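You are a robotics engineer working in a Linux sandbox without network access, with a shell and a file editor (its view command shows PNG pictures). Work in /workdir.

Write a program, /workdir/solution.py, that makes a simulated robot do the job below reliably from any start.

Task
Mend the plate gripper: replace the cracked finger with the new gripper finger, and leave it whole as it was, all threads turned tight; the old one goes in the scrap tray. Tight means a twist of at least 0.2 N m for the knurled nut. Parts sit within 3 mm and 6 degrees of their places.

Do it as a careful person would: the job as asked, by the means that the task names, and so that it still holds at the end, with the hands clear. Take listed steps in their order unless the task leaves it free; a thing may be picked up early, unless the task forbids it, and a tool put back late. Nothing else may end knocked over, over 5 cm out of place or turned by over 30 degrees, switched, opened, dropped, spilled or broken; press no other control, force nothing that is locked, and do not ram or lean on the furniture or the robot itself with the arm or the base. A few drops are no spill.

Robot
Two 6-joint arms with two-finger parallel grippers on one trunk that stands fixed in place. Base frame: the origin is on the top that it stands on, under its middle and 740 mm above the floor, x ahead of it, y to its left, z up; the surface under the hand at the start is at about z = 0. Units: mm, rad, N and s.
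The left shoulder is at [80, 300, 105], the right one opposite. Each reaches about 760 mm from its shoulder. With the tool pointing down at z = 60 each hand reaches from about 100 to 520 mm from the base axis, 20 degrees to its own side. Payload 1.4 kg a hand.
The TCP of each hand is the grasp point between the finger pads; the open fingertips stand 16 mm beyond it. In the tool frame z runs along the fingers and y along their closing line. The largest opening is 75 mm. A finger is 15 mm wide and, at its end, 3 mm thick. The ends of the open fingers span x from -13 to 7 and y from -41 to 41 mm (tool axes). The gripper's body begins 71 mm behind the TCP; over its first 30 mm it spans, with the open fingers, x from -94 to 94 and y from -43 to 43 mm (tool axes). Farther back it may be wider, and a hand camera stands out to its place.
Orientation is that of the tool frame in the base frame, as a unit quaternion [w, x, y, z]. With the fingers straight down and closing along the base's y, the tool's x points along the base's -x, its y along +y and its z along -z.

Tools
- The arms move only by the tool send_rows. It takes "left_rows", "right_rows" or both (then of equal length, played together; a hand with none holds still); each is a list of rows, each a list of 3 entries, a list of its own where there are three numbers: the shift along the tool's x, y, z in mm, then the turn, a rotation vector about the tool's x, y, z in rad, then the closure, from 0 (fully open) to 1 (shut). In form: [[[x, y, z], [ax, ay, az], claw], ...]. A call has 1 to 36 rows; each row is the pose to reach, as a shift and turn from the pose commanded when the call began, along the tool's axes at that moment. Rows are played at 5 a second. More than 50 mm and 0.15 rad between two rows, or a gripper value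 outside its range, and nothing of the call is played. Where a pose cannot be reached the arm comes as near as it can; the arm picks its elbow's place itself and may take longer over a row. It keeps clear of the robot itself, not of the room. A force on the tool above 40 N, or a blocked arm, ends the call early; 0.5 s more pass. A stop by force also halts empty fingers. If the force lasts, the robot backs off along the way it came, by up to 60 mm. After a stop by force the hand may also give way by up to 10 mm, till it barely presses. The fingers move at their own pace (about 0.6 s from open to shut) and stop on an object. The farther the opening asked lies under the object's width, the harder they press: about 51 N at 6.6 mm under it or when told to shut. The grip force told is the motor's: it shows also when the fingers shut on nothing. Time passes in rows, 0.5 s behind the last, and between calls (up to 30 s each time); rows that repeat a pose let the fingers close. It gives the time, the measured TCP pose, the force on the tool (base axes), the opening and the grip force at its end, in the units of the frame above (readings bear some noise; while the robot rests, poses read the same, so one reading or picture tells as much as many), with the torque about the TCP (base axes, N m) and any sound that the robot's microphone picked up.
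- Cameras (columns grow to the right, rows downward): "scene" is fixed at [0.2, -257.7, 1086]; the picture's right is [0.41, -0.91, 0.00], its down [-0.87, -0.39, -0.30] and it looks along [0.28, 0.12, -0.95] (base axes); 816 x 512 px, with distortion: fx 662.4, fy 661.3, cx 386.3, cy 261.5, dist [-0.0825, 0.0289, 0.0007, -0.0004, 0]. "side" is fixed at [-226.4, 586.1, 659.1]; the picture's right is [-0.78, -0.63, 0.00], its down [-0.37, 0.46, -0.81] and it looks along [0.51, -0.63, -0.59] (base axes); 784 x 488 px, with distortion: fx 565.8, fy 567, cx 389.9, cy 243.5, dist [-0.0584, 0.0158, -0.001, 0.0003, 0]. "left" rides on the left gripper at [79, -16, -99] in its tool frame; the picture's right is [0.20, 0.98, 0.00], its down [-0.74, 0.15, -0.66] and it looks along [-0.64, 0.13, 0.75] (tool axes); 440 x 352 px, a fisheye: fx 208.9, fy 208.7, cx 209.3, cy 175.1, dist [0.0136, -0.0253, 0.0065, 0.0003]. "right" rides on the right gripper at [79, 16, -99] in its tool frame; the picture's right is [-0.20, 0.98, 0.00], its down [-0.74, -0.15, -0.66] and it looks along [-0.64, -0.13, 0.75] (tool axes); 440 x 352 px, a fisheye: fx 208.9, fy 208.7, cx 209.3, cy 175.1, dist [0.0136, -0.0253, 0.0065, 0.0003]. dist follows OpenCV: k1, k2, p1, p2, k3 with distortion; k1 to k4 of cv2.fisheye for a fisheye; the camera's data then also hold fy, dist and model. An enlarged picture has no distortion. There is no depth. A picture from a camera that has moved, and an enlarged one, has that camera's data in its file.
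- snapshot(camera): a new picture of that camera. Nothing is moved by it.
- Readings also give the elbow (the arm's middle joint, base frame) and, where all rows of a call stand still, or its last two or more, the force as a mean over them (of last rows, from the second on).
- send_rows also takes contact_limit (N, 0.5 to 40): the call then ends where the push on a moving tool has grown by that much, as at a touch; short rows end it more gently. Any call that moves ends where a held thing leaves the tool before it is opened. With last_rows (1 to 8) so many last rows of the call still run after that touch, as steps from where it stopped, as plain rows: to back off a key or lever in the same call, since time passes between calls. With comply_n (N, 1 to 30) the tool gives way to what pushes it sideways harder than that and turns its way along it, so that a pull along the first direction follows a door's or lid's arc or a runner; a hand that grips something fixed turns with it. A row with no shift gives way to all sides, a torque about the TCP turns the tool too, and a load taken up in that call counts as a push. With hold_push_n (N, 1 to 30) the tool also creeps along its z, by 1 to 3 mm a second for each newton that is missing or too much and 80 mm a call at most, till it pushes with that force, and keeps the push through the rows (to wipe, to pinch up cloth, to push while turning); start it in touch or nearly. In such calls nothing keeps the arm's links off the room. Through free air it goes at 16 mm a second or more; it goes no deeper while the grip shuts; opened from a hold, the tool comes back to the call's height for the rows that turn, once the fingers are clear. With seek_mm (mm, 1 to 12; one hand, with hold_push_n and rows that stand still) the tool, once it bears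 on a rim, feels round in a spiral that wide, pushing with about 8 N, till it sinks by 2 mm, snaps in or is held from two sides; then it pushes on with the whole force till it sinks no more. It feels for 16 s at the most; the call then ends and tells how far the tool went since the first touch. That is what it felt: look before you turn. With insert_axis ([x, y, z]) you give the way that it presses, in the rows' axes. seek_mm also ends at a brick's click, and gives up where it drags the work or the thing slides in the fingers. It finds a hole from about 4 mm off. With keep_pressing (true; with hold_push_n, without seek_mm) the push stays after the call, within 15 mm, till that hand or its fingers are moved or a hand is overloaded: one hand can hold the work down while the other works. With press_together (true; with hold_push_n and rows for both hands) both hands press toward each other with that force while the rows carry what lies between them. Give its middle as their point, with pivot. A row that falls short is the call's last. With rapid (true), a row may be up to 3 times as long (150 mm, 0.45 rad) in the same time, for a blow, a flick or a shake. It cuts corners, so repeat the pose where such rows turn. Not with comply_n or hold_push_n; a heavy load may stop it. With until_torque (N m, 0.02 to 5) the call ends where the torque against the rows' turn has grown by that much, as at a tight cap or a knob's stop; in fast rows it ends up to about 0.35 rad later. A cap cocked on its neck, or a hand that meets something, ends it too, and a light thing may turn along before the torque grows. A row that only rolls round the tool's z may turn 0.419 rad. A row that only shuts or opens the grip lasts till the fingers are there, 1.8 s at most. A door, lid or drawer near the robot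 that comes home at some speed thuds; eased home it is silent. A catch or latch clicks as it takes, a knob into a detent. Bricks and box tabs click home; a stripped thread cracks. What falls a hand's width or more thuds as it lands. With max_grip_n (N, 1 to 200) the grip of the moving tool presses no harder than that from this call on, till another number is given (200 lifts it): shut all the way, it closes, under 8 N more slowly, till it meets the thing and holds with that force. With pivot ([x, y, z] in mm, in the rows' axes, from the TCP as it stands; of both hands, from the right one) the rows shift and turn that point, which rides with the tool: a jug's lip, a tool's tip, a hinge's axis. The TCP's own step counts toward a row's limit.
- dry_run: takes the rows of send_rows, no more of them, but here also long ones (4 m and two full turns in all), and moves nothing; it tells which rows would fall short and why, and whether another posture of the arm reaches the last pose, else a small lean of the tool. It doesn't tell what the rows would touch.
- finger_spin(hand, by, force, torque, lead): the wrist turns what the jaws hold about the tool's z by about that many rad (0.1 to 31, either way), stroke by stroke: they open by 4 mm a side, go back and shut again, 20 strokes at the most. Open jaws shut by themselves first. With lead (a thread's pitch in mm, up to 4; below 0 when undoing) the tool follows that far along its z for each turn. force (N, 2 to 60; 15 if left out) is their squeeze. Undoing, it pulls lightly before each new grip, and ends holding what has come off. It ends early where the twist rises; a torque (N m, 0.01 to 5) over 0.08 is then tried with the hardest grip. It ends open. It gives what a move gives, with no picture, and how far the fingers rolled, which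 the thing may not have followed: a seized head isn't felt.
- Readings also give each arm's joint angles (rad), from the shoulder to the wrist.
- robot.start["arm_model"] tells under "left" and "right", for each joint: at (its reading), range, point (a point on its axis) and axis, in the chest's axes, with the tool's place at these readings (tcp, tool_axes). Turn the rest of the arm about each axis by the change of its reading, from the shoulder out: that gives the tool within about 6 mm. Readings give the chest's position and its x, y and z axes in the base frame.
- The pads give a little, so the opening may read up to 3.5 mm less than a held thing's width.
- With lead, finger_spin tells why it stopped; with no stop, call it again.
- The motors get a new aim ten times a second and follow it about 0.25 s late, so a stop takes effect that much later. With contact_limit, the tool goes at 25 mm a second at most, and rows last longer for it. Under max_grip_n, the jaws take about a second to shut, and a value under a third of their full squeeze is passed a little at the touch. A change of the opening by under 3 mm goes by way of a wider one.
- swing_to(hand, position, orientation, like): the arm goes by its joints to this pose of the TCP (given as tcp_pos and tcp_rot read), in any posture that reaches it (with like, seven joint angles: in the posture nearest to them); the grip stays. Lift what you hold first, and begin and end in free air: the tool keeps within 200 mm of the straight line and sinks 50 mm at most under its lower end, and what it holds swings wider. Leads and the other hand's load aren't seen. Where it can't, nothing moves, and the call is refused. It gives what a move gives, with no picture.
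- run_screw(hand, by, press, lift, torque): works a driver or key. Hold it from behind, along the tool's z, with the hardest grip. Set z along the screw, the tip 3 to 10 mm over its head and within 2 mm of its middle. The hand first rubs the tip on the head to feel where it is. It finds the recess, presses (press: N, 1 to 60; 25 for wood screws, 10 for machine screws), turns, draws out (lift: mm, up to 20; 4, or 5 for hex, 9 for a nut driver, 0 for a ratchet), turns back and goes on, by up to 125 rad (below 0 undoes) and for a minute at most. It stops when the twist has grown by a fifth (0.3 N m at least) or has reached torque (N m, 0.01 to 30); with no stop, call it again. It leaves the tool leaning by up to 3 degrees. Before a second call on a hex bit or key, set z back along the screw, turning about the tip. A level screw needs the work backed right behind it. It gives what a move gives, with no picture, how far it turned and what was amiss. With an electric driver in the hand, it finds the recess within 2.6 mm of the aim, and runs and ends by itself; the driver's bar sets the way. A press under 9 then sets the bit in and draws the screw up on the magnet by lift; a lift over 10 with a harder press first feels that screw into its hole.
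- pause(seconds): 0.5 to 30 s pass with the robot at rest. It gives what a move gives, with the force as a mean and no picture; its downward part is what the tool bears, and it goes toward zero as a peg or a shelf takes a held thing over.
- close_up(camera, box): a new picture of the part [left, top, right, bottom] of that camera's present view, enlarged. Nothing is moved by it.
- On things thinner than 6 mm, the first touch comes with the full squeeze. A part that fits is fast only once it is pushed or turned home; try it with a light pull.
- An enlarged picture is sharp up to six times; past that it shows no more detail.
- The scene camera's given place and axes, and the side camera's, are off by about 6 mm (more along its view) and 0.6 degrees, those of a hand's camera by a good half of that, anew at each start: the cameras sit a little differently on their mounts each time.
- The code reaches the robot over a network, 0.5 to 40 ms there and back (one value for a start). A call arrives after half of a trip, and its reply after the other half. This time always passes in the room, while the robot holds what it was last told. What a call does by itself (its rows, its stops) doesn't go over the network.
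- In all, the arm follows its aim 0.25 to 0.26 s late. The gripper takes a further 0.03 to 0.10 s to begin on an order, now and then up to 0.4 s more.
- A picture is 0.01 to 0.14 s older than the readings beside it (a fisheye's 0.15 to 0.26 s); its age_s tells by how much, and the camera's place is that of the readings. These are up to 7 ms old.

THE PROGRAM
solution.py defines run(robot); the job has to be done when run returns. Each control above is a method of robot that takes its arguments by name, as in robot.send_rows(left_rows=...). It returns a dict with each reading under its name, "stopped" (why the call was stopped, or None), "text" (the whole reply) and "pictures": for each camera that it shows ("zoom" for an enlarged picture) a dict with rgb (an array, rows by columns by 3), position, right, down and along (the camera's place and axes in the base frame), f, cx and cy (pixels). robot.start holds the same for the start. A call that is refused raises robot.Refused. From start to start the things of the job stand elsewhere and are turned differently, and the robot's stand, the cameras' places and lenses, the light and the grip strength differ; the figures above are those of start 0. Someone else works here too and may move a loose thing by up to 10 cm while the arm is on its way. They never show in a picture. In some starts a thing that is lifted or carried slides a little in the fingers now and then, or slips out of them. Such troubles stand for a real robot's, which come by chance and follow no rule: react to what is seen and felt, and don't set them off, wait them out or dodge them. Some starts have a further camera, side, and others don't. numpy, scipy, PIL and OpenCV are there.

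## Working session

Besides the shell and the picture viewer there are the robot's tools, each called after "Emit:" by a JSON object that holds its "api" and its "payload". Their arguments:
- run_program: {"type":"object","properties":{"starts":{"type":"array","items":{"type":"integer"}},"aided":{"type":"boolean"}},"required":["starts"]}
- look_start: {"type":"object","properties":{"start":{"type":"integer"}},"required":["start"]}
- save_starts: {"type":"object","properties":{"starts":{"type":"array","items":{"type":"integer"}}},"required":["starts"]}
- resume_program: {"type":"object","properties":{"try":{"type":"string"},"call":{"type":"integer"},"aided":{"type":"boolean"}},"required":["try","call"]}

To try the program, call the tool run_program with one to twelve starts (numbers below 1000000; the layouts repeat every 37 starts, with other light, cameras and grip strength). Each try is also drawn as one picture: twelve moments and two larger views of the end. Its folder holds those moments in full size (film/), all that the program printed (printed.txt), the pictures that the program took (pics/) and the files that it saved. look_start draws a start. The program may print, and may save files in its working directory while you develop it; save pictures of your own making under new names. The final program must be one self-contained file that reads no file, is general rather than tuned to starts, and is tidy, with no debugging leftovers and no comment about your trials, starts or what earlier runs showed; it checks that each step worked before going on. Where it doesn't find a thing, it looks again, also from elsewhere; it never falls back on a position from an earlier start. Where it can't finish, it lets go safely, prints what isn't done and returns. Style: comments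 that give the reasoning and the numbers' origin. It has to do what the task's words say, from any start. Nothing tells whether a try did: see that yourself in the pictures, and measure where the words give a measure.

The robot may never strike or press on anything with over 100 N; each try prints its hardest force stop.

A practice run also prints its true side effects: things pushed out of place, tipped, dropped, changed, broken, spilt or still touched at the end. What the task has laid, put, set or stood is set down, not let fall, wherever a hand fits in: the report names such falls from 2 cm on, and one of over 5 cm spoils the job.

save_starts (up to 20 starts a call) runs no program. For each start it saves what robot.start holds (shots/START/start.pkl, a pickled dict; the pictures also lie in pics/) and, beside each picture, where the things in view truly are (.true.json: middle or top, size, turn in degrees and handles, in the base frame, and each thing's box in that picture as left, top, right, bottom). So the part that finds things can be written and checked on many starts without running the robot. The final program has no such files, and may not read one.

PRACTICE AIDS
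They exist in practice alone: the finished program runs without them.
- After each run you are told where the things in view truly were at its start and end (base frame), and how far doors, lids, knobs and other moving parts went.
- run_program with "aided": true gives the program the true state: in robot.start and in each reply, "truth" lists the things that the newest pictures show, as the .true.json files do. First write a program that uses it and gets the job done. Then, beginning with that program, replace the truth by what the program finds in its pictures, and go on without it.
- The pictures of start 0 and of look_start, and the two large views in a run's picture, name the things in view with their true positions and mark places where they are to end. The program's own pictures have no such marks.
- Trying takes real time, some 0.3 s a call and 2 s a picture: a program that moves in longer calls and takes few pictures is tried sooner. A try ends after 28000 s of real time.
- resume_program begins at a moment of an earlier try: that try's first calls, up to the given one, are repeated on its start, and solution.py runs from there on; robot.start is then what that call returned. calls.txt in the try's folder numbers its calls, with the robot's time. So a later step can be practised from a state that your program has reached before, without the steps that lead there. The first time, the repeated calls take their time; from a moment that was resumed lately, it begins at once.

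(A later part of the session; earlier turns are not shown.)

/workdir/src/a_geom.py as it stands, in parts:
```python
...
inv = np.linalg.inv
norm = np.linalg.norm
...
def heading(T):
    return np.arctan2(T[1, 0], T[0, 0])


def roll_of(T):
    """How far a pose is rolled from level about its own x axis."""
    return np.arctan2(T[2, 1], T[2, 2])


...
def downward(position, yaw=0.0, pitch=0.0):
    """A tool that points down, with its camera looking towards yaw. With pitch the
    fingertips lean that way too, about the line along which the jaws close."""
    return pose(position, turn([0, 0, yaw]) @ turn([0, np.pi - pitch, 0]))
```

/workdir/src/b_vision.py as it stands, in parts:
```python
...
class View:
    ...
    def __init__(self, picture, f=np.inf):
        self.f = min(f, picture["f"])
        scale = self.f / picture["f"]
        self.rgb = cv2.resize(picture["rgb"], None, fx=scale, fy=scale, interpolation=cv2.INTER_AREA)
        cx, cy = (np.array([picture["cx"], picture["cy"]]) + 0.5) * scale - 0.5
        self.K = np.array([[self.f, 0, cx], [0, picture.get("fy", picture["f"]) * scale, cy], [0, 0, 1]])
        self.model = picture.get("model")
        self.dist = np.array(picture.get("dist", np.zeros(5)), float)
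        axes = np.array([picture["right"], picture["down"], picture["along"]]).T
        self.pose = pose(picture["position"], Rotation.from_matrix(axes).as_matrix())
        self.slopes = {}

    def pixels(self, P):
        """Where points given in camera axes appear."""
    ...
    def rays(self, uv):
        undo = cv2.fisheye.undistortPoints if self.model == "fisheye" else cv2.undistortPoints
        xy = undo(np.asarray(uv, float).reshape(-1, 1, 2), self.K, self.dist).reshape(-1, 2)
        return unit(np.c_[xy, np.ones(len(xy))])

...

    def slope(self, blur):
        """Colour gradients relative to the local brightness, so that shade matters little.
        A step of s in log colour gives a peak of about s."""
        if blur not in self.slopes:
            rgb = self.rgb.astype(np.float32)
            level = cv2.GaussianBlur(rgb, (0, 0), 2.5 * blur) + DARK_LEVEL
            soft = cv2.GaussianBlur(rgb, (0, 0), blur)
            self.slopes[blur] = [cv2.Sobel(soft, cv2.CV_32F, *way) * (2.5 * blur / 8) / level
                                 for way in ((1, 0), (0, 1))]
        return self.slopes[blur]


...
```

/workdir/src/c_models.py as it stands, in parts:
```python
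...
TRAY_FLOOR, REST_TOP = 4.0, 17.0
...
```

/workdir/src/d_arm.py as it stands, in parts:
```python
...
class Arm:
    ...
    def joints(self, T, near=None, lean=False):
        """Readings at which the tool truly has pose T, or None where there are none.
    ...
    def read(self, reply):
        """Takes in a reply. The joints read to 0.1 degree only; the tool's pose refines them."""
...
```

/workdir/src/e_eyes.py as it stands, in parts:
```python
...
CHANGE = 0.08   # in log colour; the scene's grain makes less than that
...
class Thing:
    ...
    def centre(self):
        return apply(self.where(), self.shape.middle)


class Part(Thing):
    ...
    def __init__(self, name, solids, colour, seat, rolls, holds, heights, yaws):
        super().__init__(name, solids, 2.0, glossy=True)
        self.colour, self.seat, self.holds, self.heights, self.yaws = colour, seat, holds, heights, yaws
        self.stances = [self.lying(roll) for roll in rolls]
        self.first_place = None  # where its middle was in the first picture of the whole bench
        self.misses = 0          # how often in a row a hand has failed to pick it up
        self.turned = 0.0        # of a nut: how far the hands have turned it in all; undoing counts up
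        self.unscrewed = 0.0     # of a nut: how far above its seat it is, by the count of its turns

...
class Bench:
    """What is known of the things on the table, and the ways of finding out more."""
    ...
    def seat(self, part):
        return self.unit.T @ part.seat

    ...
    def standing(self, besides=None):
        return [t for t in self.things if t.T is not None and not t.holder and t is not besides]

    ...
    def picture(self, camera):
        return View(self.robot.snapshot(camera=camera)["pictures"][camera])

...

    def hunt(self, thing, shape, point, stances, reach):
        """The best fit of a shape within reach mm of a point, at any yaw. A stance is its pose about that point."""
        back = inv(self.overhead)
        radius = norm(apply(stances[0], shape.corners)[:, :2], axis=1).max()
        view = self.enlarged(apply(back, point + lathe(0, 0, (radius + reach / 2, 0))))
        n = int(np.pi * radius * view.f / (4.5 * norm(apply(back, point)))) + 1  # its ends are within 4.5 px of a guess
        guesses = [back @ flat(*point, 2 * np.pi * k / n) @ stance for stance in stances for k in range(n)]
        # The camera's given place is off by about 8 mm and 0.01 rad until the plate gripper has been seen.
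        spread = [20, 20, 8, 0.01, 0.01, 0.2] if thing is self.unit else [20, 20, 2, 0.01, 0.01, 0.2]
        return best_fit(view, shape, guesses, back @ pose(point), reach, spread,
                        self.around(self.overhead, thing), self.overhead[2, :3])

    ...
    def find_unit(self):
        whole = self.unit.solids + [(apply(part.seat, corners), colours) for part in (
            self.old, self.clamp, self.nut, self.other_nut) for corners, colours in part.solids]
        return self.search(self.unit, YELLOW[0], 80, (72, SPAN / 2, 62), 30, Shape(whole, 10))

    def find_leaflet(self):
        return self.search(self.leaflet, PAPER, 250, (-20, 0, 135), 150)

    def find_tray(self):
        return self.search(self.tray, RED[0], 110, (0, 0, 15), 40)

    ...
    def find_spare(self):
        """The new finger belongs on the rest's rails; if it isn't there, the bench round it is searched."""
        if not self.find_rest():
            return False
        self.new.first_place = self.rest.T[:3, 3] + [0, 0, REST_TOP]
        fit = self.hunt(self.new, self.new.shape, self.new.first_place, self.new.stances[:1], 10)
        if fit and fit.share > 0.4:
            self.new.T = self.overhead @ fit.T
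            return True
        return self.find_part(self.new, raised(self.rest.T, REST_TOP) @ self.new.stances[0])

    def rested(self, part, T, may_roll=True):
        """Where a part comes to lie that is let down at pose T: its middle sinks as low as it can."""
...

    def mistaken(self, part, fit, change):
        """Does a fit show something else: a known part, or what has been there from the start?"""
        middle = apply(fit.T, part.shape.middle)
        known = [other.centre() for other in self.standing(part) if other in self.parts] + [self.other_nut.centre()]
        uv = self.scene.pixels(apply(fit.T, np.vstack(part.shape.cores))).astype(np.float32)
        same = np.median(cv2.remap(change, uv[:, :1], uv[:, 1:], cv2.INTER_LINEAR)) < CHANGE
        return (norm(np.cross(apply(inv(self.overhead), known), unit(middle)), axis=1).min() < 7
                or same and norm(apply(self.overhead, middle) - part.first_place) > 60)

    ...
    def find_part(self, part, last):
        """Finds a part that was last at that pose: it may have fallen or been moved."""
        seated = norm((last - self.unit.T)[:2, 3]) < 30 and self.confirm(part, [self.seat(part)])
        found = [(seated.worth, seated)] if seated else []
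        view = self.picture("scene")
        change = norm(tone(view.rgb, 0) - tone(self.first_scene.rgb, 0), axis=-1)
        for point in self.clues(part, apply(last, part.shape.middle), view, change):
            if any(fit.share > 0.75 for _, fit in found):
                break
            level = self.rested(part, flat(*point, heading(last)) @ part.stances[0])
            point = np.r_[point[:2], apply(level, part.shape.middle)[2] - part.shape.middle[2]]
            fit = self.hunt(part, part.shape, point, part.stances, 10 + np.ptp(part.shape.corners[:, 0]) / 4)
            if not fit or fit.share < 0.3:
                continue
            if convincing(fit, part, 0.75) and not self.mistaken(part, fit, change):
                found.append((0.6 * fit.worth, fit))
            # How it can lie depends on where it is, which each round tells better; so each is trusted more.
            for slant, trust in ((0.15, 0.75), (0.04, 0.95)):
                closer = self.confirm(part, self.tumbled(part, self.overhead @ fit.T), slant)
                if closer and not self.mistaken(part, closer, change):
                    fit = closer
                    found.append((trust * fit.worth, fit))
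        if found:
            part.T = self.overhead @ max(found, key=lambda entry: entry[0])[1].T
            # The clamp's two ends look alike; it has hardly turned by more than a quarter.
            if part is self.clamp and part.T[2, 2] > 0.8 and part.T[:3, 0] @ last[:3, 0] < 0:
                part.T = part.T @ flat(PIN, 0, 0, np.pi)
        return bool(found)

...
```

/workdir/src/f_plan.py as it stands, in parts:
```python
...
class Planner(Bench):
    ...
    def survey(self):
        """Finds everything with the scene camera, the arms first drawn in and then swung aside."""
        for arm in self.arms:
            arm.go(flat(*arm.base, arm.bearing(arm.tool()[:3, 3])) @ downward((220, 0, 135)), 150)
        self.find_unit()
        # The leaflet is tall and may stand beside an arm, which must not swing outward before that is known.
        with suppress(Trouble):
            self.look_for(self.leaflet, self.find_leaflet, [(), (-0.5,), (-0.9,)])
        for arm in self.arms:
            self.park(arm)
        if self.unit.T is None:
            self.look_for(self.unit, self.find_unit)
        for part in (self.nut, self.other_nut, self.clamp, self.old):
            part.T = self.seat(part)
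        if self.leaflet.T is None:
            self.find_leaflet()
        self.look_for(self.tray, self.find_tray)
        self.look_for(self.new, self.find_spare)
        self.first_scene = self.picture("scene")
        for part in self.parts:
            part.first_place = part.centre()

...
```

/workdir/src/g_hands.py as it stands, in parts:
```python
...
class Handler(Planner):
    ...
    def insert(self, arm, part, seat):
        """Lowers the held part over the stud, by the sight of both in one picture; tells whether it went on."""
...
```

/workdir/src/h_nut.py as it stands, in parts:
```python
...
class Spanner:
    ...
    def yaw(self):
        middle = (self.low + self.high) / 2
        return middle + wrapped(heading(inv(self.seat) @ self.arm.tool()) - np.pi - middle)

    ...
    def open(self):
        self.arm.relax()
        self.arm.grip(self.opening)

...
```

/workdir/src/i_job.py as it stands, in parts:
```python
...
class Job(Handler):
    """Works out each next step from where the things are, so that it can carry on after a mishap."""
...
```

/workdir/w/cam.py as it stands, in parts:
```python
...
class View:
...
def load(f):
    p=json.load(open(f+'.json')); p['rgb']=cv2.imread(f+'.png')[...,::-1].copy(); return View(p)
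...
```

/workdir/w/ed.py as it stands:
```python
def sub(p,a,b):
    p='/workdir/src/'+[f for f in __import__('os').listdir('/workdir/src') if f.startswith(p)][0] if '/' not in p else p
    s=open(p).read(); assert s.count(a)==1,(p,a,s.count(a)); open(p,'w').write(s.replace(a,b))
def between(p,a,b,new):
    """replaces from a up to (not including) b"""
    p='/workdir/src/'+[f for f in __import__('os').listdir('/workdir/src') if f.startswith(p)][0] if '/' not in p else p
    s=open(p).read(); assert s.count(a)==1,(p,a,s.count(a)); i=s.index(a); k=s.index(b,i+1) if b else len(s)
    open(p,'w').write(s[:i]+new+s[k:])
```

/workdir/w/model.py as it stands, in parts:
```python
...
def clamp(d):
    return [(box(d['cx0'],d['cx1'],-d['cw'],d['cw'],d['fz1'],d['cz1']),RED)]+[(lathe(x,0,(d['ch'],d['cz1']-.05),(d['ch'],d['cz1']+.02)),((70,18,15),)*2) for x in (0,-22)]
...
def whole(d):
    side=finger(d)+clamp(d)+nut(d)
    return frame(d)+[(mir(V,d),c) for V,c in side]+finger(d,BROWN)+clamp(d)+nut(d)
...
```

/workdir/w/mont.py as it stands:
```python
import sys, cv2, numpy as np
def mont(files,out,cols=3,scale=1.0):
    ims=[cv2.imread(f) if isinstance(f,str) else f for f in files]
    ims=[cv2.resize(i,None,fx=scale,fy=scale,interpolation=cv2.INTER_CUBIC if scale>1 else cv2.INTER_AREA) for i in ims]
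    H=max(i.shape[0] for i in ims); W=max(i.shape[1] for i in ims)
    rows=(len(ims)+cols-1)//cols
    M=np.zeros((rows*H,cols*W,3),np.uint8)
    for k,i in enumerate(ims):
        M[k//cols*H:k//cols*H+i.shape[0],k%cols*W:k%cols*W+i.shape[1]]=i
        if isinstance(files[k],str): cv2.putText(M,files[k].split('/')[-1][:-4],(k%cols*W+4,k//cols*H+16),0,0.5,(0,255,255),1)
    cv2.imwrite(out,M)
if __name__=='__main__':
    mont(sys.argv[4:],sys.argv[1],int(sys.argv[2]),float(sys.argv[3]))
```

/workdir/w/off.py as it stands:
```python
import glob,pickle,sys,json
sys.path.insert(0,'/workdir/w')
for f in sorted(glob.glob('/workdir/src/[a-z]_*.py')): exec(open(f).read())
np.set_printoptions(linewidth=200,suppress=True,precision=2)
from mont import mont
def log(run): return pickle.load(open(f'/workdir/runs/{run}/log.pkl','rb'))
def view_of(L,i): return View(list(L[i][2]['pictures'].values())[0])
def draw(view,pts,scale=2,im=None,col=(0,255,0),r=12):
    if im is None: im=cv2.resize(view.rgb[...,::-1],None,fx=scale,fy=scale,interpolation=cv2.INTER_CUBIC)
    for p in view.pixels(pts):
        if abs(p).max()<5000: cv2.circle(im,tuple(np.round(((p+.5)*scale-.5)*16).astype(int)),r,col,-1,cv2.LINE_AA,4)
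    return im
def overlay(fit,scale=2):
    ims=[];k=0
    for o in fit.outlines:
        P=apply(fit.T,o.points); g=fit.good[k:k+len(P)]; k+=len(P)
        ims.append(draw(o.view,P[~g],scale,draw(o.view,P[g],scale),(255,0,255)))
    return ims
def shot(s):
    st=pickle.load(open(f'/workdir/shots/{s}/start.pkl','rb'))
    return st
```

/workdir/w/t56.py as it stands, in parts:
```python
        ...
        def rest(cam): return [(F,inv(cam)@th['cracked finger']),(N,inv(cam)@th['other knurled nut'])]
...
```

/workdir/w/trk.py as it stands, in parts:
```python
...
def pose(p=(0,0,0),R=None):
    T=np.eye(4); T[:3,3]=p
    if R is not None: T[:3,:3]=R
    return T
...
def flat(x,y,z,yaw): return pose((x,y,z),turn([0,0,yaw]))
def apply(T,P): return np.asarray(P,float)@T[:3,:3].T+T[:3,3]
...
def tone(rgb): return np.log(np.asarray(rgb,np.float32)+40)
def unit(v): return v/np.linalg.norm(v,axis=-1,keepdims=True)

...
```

View /tmp/m1.png

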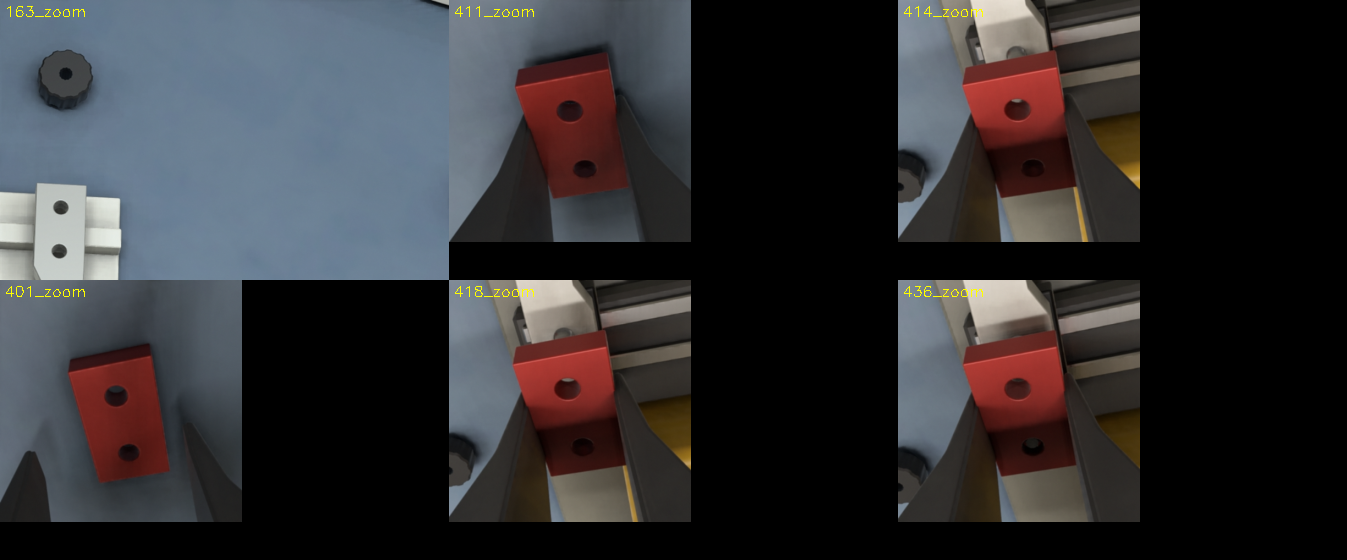

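```bash
cd /workdir/w/keep/1050 && python3 - <<'EOF'
import cv2,sys
sys.path.insert(0,'/workdir/w')
from mont import mont
def fit(n,crop=None):
    i=cv2.imread(n+'.png')
    if crop: i=i[crop[1]:crop[3],crop[0]:crop[2]]
    s=min(440/i.shape[1],352/i.shape[0]); i=cv2.resize(i,None,fx=s,fy=s,interpolation=cv2.INTER_CUBIC); cv2.putText(i,n,(4,16),0,.5,(0,255,255)); return i
mont([fit('186_zoom'),fit('394_left'),fit('397_zoom'),fit('514_right'),fit('517_zoom'),fit('521_zoom'),fit('588_right'),fit('591_zoom'),fit('631_zoom')],'/tmp/m1.png',3,1)
EOF
ls /workdir/runs/057_start1050/pics | grep -E "right.png|left.png" | awk -F_ '$1>640' | sort -n | tr '\n' ' ' | sed 's/.png//g; s/_right/r/g; s/_left/l/g'
```

```text
672r 676r 680r 684r 688r 732l 773r 777r 782r 787r 791r 795r 835r 839r 843r 906r 910r 914r 951r 955r 959r 999r 1003r 1007r 1079r 1083r 1087r 1165r 1169r 1173r 1196l 1200l 1219l 1241r 1245r 1249r 1254r 1258r 1262r 1267r 1287r 1291r 1295r 1300r 1320r 1324r 1328r 1333r 1337r 1341r 1360r 1382l 1400l 1419r 1423r 1427r 1432r 1454r 1476l 1498r 1502r 1506r 1511r 1533l 1537l 1556l 1560l 1581r 1585r 1589r 1672l 1676l 1696r 1700r 1704r 1709r 1713r 1717r 1722r 1726r 1730r 1751r 1755r 1759r 1764r 1768r 1772r 
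```

View /tmp/m1.png

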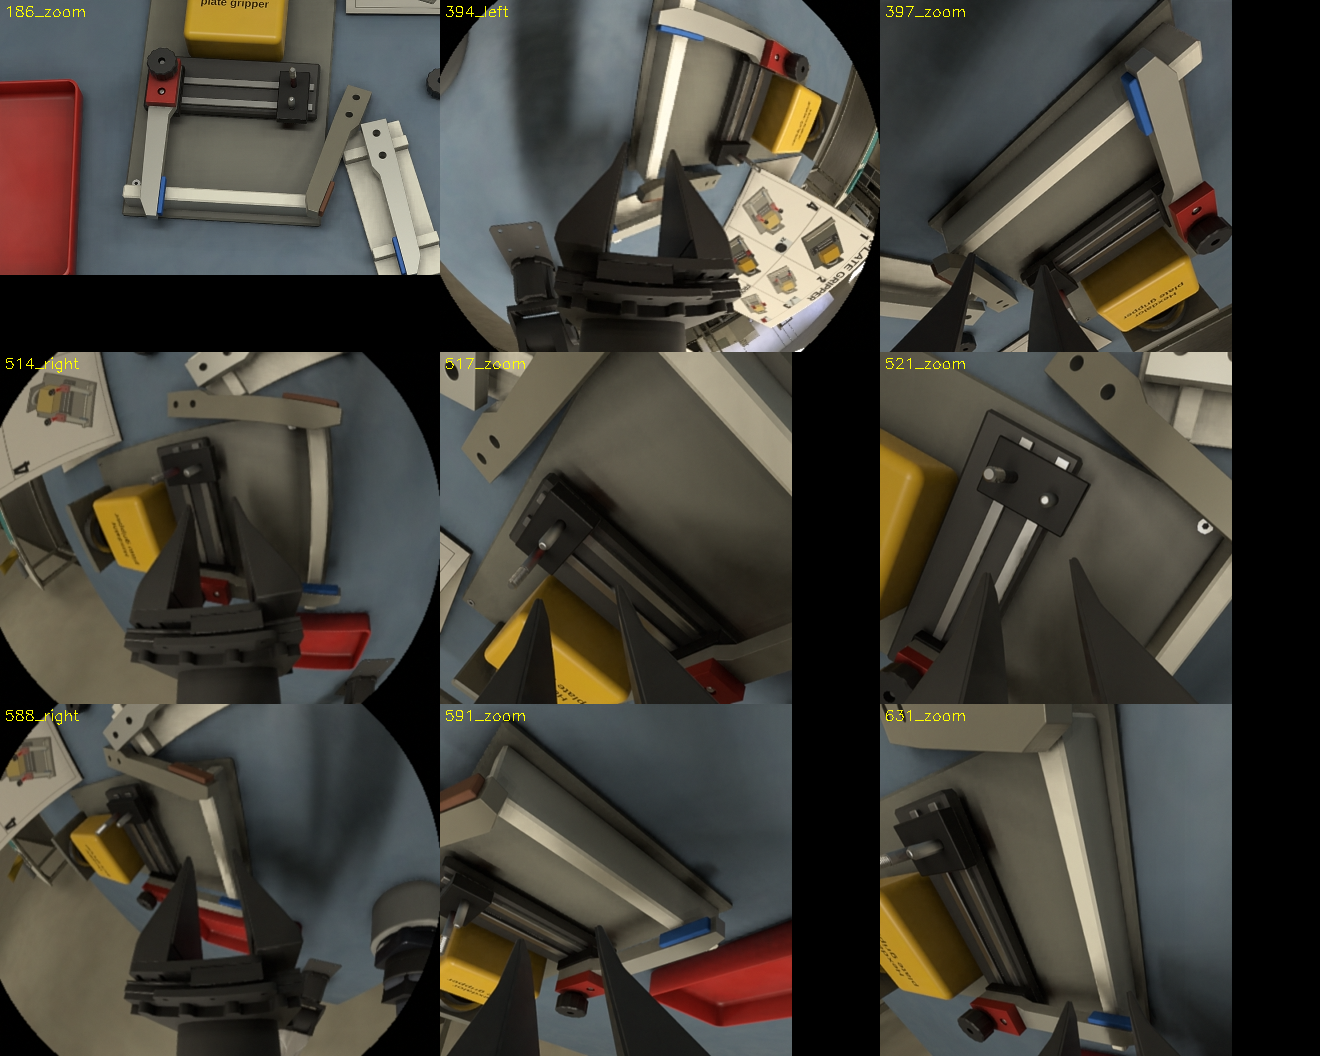

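```bash
cd /workdir && ls w/keep/1050 | grep png | awk -F_ '$1<32 || $1>175 && $1<216' | tr '\n' ' '; cat w/keep/1050/186_zoom.json | head -c 900; echo; python3 -c "
import cv2
for n in (180,181,186,187,188,190): print(cv2.imread('w/keep/1050/%d_zoom.png'%n).shape)"; grep -ln "find_part" w/*.py; nproc
```

```text
000_left.png 000_right.png 000_scene.png 000_side.png 006_scene.png 007_zoom.png 008_scene.png 009_zoom.png 013_scene.png 014_zoom.png 015_scene.png 016_zoom.png 017_zoom.png 018_scene.png 019_zoom.png 023_right.png 028_right.png 176_right.png 180_zoom.png 181_zoom.png 182_zoom.png 183_zoom.png 184_zoom.png 185_scene.png 186_zoom.png 187_zoom.png 188_zoom.png 189_zoom.png 190_zoom.png 192_zoom.png 193_zoom.png 194_zoom.png 195_zoom.png 196_zoom.png 197_zoom.png 199_zoom.png 200_zoom.png 201_zoom.png 203_zoom.png 204_zoom.png 205_zoom.png 206_zoom.png 207_zoom.png 209_zoom.png 210_zoom.png 211_zoom.png 214_scene.png 215_zoom.png {"position": [-128.2, -178.7, 1043.6], "right": [0.0625, -0.998, 0.0], "down": [-0.9282, -0.0582, -0.3675], "along": [0.3668, 0.023, -0.93], "f": 2253.0, "cx": 644.7, "cy": 237.9, "age_s": 0.125}
(510, 816, 3)
(510, 816, 3)
(510, 816, 3)
(510, 816, 3)
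(510, 816, 3)
(510, 816, 3)
w/clean_048.py
w/trace.py
2
```

```bash
cd /workdir && cat > w/replay.py <<'EOF'
# offline stand-in for the scene camera, built from the pictures that a try saved
exec(open('/workdir/w/off.py').read())
import os,time
class Fake:
    Refused=RuntimeError
    def __init__(s,D,layout):
        s.D=D+'/'; s.start=shot(layout); s.start['pictures']={c:s.pic('000_'+c) for c in ('scene','left','right')}; s.n=0
    def pic(s,n):
        p=json.load(open(s.D+n+'.json')); p['rgb']=cv2.imread(s.D+n+'.png')[...,::-1].copy(); return p
    def at(s,scene,a,b):
        s.scene=s.pic('%03d_scene'%scene); s.view=View(s.scene)
        z=[s.pic(f[:-4]) for f in os.listdir(s.D) if f.endswith('zoom.png') and a<=int(f.split('_')[0])<=b]
        s.zooms=sorted([p for p in z if p['position']==s.scene['position']],key=lambda p:p['f'])
    def snapshot(s,camera): return dict(pictures=dict(scene=s.scene))
    def close_up(s,camera,box):
        s.n+=1
        l,t,r,b=box; k=min(816/(r-l),510/(b-t)); f=s.view.f*k; ray=s.view.rays([(l+r)/2,(t+b)/2])[0]
        cx,cy=407.5-f*ray[0]/ray[2],254.5-f*ray[1]/ray[2]
        x,y=np.meshgrid((np.arange(816)-cx)/f,(np.arange(510)-cy)/f)
        uv=s.view.pixels(np.stack([x,y,x*0+1],-1)).astype(np.float32); rgb=cv2.remap(s.scene['rgb'],uv[...,0],uv[...,1],cv2.INTER_CUBIC)
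        for z in s.zooms:
            u,v=(x*z['f']+z['cx']).astype(np.float32),(y*z['f']+z['cy']).astype(np.float32); m=(u>1)&(u<814)&(v>1)&(v<508)
            if m.any(): rgb[m]=cv2.remap(z['rgb'],u,v,cv2.INTER_CUBIC)[m]
        return dict(pictures=dict(zoom=dict({k:s.scene[k] for k in('position','right','down','along')},rgb=rgb,f=f,cx=cx,cy=cy)))
def prepared(D,layout,scenes,last):
    r=Fake(D,layout); j=Job(r)
    for a in j.arms: a.q=a.joints(flat(*a.base,np.sign(a.base[1])*1.4)@downward((220,0,130)))
    r.at(scenes,1,last)
    print(j.find_unit(),end=' ')
    for p in (j.nut,j.other_nut,j.clamp,j.old): p.T=j.seat(p)
    print(j.find_leaflet(),j.find_tray(),j.find_spare()); j.first_scene=j.picture('scene')
    for p in j.parts: p.first_place=p.centre()
    return r,j
def desc(j,part,fit):
    if fit is None: return None
    T=j.overhead@fit.T
    return '%s head %.0f roll %.0f slope %.0f share %.2f/%d hued %d'%(apply(T,part.shape.middle).round(),np.degrees(heading(T)),np.degrees(roll_of(T)),np.degrees(np.arcsin(T[2,0])),fit.share,fit.count,fit.hued)
def verbose():
    h,c,cl=Bench.hunt,Bench.confirm,Bench.clues
    def hunt(s,th,sh,point,*a,**k):
        f=h(s,th,sh,point,*a,**k); print(' hunt',np.round(point),'->',desc(s,th,f)); return f
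    def confirm(s,th,g,*a,**k):
        f=c(s,th,g,*a,**k); print('   confirm',desc(s,th,f)); return f
    def clues(s,*a):
        p=cl(s,*a); print(' clues',[tuple(x.round().astype(int).tolist()) for x in p]); return p
    Bench.hunt,Bench.confirm,Bench.clues=hunt,confirm,clues
EOF
cat > w/t67.py <<'EOF'
exec(open('/workdir/w/replay.py').read())
r,j=prepared('/workdir/w/keep/1050',14,18,17)
off=j.unit.T[:3,3]-[318,-108,0]; print('offset',off)
j.nut.T=flat(*(off+[339,-243,0])); j.clamp.T=flat(*(off+[330,-324,0]))
r.at(185,180,211); verbose()
for last in ([0,20,60],):
    L=pose(last)@j.seat(j.old); j.old.T=j.rested(j.old,L); t=time.time()
    print(j.find_part(j.old,L),j.old.centre()-off,time.time()-t)
EOF
python3 w/t67.py
```

```text
True True True True
offset [-6.37  6.28  0.  ]
   confirm None
 clues [(250, -82, 102), (275, -117, 7), (247, -171, 5), (326, -233, 17), (416, 33, 7), (58, -208, 0), (311, -315, 10), (4, -28, 0), (152, -861, 0), (774, 625, 0), (669, -910, 0)]
 hunt [250. -82.  36.] -> [279. -44.  48.] head -91 roll 90 slope -0 share 0.35/85 hued 1
   confirm None
   confirm [270. -50.  65.] head -88 roll 119 slope -2 share 0.53/100 hued 1
 hunt [ 275. -117.   36.] -> [273. -74.  48.] head 86 roll -90 slope 0 share 0.34/72 hued 1
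   confirm [282. -67.  36.] head -95 roll -67 slope 14 share 0.58/93 hued 1
   confirm None
 hunt [ 247. -171.   25.] -> [ 211. -199.   30.] head 19 roll 180 slope -0 share 0.48/108 hued 1
   confirm [ 209. -200.   37.] head 17 roll -28 slope -2 share 0.73/213 hued 1
   confirm [ 209. -200.   37.] head 18 roll -28 slope 1 share 0.74/210 hued 1
 hunt [ 326. -233.   17.] -> [ 281. -207.   30.] head -163 roll -90 slope -0 share 0.10/26 hued 1
 hunt [416.  33.   7.] -> [408.  -1.  19.] head -174 roll 90 slope -0 share 0.24/9 hued 1
 hunt [  58. -208.    0.] -> [  21. -260.   12.] head -93 roll -90 slope 0 share 0.22/53 hued 1
 hunt [ 311. -315.   10.] -> [ 360. -317.   15.] head 180 roll 0 slope 0 share 0.35/95 hued 0
   confirm None
   confirm None
 hunt [  4. -28.   0.] -> [ 35. -21.  12.] head -179 roll 90 slope 0 share 0.21/47 hued 0
 hunt [ 152. -861.    0.] -> [  93. -823.   12.] head 1 roll -90 slope -0 share 0.35/89 hued 1
   confirm None
   confirm None
 hunt [774. 625.   0.] -> [749. 599.   5.] head -89 roll -0 slope 0 share 0.15/50 hued 1
 hunt [ 669. -910.    0.] -> [ 676. -857.    5.] head 4 roll -180 slope -0 share 0.10/32 hued 1
True [288.21 -72.98  35.87] 84.0844235420227
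```

```bash
cd /workdir && cat > w/t68.py <<'EOF'
exec(open('/workdir/w/replay.py').read())
ims=[]
for D,a,bs,crop in (('1050','018',('185','214'),(150,150,550,400)),('1053','018',('162','250'),(200,130,600,380))):
    A=cv2.imread(f'/workdir/w/keep/{D}/{a}_scene.png')[...,::-1]
    for b in bs:
        B=cv2.imread(f'/workdir/w/keep/{D}/{b}_scene.png')[...,::-1]
        ch=norm(tone(B,0)-tone(A,0),axis=-1); soft=norm(cv2.GaussianBlur(tone(B,0)-tone(A,0),(0,0),1),axis=-1)
        print(D,b,np.percentile(ch,[50,75,90]),np.percentile(soft,[50,75,90]))
        c=lambda i:np.ascontiguousarray(i[crop[1]:crop[3],crop[0]:crop[2]])
        g=lambda x:np.repeat(np.clip(x*255,0,255).astype(np.uint8)[...,None],3,2)
        ims+=[c(B[...,::-1]),c(g(ch*3)),c(g((soft>0.08)*1.0))]
mont(ims,'/tmp/m1.png',3,1)
EOF
python3 w/t68.py; ls -la runs/*/log.pkl 2>/dev/null | awk '{print $5/1e6,$9}' | wc -l; for f in runs/*/trace.txt; do n=$(grep -c find_part $f); d=$(dirname $f); [ $n -gt 0 ] && echo -n "${d#runs/}:$n:$([ -f $d/log.pkl ] && echo Y || echo N) "; done; cp -r runs/057_start1051/pics w/keep/1051
```

```text
1050 185 [0.01 0.02 0.03] [0.01 0.01 0.02]
1050 214 [0.02 0.05 0.51] [0.01 0.04 0.49]
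1053 162 [0.01 0.02 0.04] [0.01 0.01 0.04]
1053 250 [0.01 0.02 0.08] [0.01 0.01 0.08]
73
034_start28:1:N 034_start3:1:N 034_start6:1:N 035_start2:4:N 035_start21:23:N 035_start28:10:N 035_start4:10:N 036_start1:3:N 036_start21:6:N 036_start4:4:N 037_start4:1:N 038_start11:8:N 038_start2:10:N 038_start21:11:N 038_start22:6:N 038_start4:9:N 038_start6:13:N 039_start2:3:N 039_start22:4:N 039_start4:5:N 040_start65:1:N 044_start134:1:N 044_start138:2:N 044_start139:1:N 044_start144:1:N 044_start151:1:N 045_start152:1:N 054_start2:1:N 054_start22:2:N 055_start22:1:Y 
```

View /tmp/m1.png

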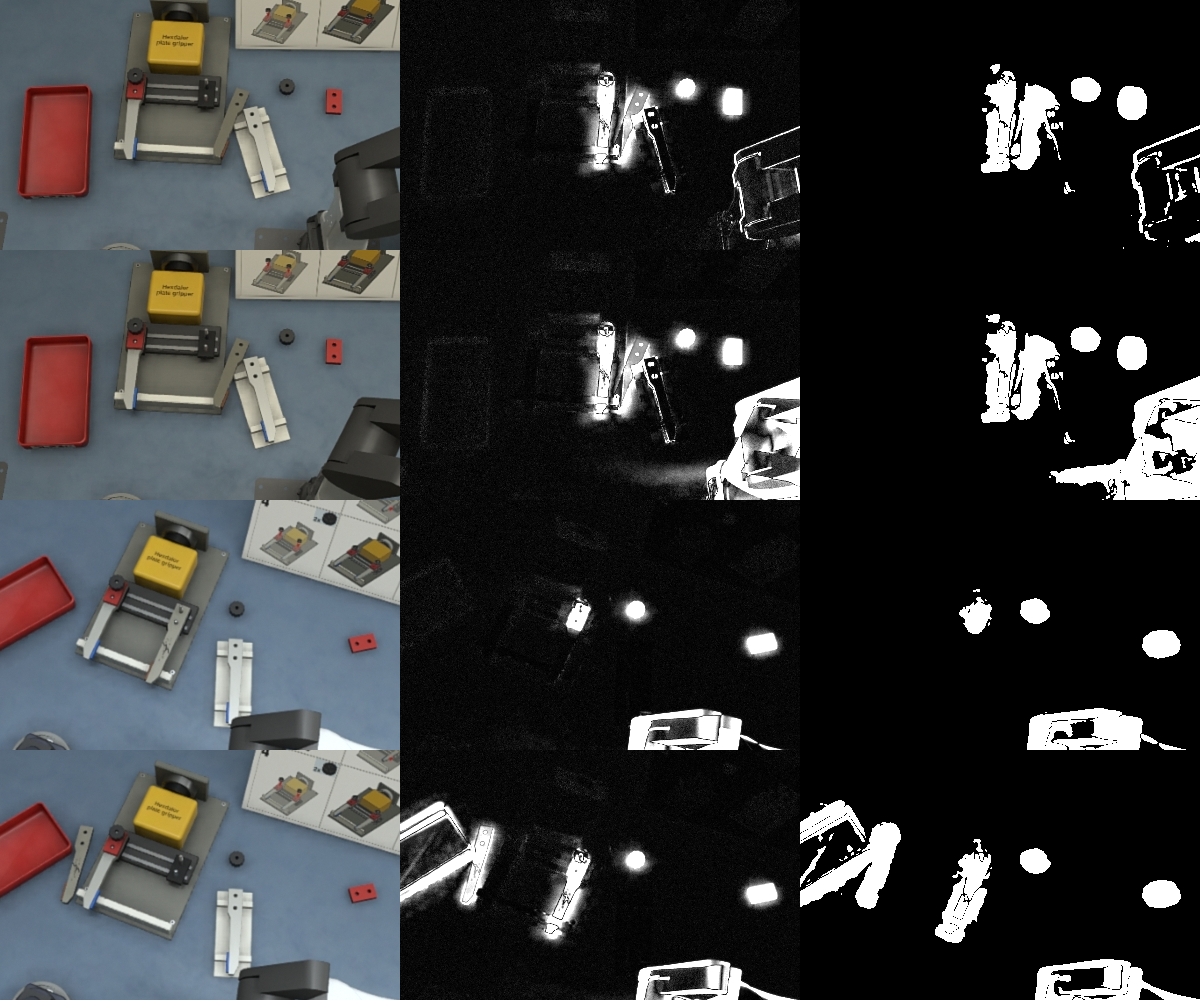

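```bash
cd /workdir && cat > /tmp/e4.py <<'EOF'
exec(open('/workdir/w/ed.py').read())
sub('b_','''        self.slopes = {}
''','''        self.slopes, self.mask = {}, 1
''')
sub('b_','''    def slope(self, blur):
''','''    def confine(self, whole, mask):
        """Leaves only the edges within a mask, which is given for the same camera's whole view."""
        grid = np.indices(self.rgb.shape[1::-1]).T
        uv = whole.pixels(self.rays(grid)).reshape(grid.shape).astype(np.float32)
        self.mask = cv2.remap(mask, uv, None, cv2.INTER_NEAREST)[..., None]

    def slope(self, blur):
''')
sub('b_','''* (2.5 * blur / 8) / level
''','''* (2.5 * blur / 8) / level * self.mask
''')
sub('e_','''        self.first_place = None  # where its middle was in the first picture of the whole bench
''','''        self.first_pose = None   # where it was in the first picture of the whole bench
''')
sub('e_','''    def hunt(self, thing, shape, point, stances, reach):
        """The best fit of a shape within reach mm of a point, at any yaw. A stance is its pose about that point."""
''','''    def hunt(self, thing, shape, point, stances, reach, mask=None):
        """The best fit of a shape within reach mm of a point, at any yaw, and within 2 px of a mask of the
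        scene's picture. A stance is its pose about that point."""
''')
sub('e_','''        n = int(np.pi * radius''','''        if mask is not None:
            view.confine(self.scene, cv2.dilate(mask, np.ones((5, 5))))
        n = int(np.pi * radius''')
sub('e_','''        self.new.first_place = self.rest.T[:3, 3] + [0, 0, REST_TOP]
        fit = self.hunt(self.new, self.new.shape, self.new.first_place, self.new.stances[:1], 10)
''','''        fit = self.hunt(self.new, self.new.shape, self.rest.T[:3, 3] + [0, 0, REST_TOP], self.new.stances[:1], 10)
''')
between('e_','    def mistaken(','    def clues(','''    def possible(self, part, change):
        """The mask of where a part can be: where the scene has changed by more than a thin line, or where
        the part was at first. The plate gripper's rails or the other finger might else be taken for it."""
        if part.first_pose is None:
            return np.ones(change.shape, np.uint8)
        uv = self.scene.pixels(apply(inv(self.overhead) @ part.first_pose, part.shape.corners))
        return cv2.fillConvexPoly(cv2.medianBlur(np.uint8(change > CHANGE), 7), cv2.convexHull(np.int32(uv.round())), 1)

    def mistaken(self, part, fit, mask):
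        """Does a fit show something else: a known part, or what lies mostly outside the mask?"""
        middle = apply(fit.T, part.shape.middle)
        known = [other.centre() for other in self.standing(part) if other in self.parts] + [self.other_nut.centre()]
        uv = self.scene.pixels(apply(fit.T, np.vstack(part.shape.cores))).astype(np.float32)
        return (norm(np.cross(apply(inv(self.overhead), known), unit(middle)), axis=1).min() < 7
                or cv2.remap(mask, uv[None], None, cv2.INTER_NEAREST).mean() < 0.5)

''')
sub('e_','''        for point in self.clues(part''','''        mask = self.possible(part, change)
        for point in self.clues(part''')
sub('e_','''10 + np.ptp(part.shape.corners[:, 0]) / 4)''','''10 + np.ptp(part.shape.corners[:, 0]) / 4, mask)''')
sub('e_','''self.mistaken(part, fit, change):''','''self.mistaken(part, fit, mask):''')
sub('e_','''self.mistaken(part, closer, change):''','''self.mistaken(part, closer, mask):''')
sub('f_','''part.first_place = part.centre()''','''part.first_pose = part.T''')
EOF
python3 /tmp/e4.py; sed -i 's/p.first_place=p.centre()/p.first_place=p.centre(); p.first_pose=p.T/' w/replay.py; python3 w/t67.py; grep -l -i "drop" w/x*.py
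```

```text
True True True True
offset [-6.37  6.28  0.  ]
   confirm None
 clues [(250, -82, 102), (275, -117, 7), (247, -171, 5), (326, -233, 17), (416, 33, 7), (58, -208, 0), (311, -315, 10), (4, -28, 0), (152, -861, 0), (774, 625, 0), (669, -910, 0)]
 hunt [250. -82.  36.] -> [280. -58.  41.] head -83 roll -0 slope 0 share 0.21/46 hued 1
 hunt [ 275. -117.   36.] -> [ 260. -147.   41.] head -17 roll 180 slope -0 share 0.47/142 hued 1
   confirm [ 250. -144.   33.] head -15 roll 170 slope -15 share 0.73/217 hued 1
   confirm None
 hunt [ 247. -171.   25.] -> [ 247. -142.   30.] head -17 roll -180 slope -0 share 0.39/106 hued 1
   confirm [ 250. -144.   34.] head -15 roll 170 slope -15 share 0.75/223 hued 1
   confirm None
 hunt [ 326. -233.   17.] -> [ 290. -227.   23.] head -11 roll -180 slope -0 share 0.16/27 hued 0
 hunt [416.  33.   7.] -> [370. -13.  12.] head -0 roll 0 slope 0 share 0.00/0 hued 1
 hunt [  58. -208.    0.] -> [ 104. -221.   12.] head 12 roll -90 slope -0 share 0.02/4 hued 1
 hunt [ 311. -315.   10.] -> [ 360. -317.   15.] head 180 roll 0 slope 0 share 0.35/95 hued 0
   confirm None
   confirm None
 hunt [  4. -28.   0.] -> [-42. -74.   5.] head -0 roll -0 slope 0 share 0.00/0 hued 0
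 hunt [ 152. -861.    0.] -> [ 180. -816.   12.] head 110 roll 90 slope -0 share 0.36/4 hued 1
   confirm None
   confirm None
 hunt [774. 625.   0.] -> [729. 581.   5.] head -0 roll -0 slope 0 share 0.00/0 hued 1
 hunt [ 669. -910.    0.] -> [ 624. -954.    5.] head -0 roll -0 slope 0 share 0.00/0 hued 1
True [ 256.3  -150.39   34.  ] 88.5579285621643
w/x30.py
```

```bash
cd /workdir/runs/057_start1050/pics && python3 /workdir/w/mont.py /tmp/m1.png 4 0.75 672_right.png 680_right.png 688_right.png 795_right.png 843_right.png 914_right.png 1007_right.png 1173_right.png 1267_right.png 1341_right.png 1589_right.png 1772_right.png; cp 6[4-9]?_* 7[0-9]?_* /workdir/w/keep/1050/; cat /workdir/w/x30.py
```

```text
# drop experiment: let go of the new finger on its way, and see how the recovery does
CAP=1000
class Drop(Job):
    def insert(self,arm,part,seat):
        if part is not self.new: return Job.insert(self,arm,part,seat)
        goal=raised(seat,STUD_TOP+14-seat[2,3])@inv(part.T)
        c=self.route(arm,goal) or self.route(arm,goal,3)
        path=[q for a,b in zip([arm.q]+c,c) for q in arm.between(a,b,24)]
        n=max(1,int(len(path)*RNG.uniform(0.05,0.6)))
        arm.follow(path[:n])
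        for _ in range(6):
            T=raised(arm.tool(),RNG.uniform(0,25))@nudge([0,0,0,RNG.choice([-1,1])*RNG.uniform(0.3,0.75),0,0])
            pts=apply(T,arm.hull(40))
            if arm.joints(T,arm.q) is not None and min(self.room(pts),pts[:,2].min())>10:
                arm.go(T); break
        print('DROP from',part.centre().round(),'roll',round(np.degrees(roll_of(part.where()))),'t',self.robot.clock)
        arm.grip(arm.opening+25); arm.grip(0)
        print('still held?',arm.opening); return False
    def work(self):
        for _ in range(4):
            try: return Job.work(self)
            except Trouble as e: print('GAVE UP',e); return
def run(robot):
    global RNG
    RNG=np.random.default_rng(int(abs(robot.start['left_tcp_pos'][0]*1000+robot.start['right_tcp_pos'][2]*10))%100000)
    job=Drop(robot); job.work()
```

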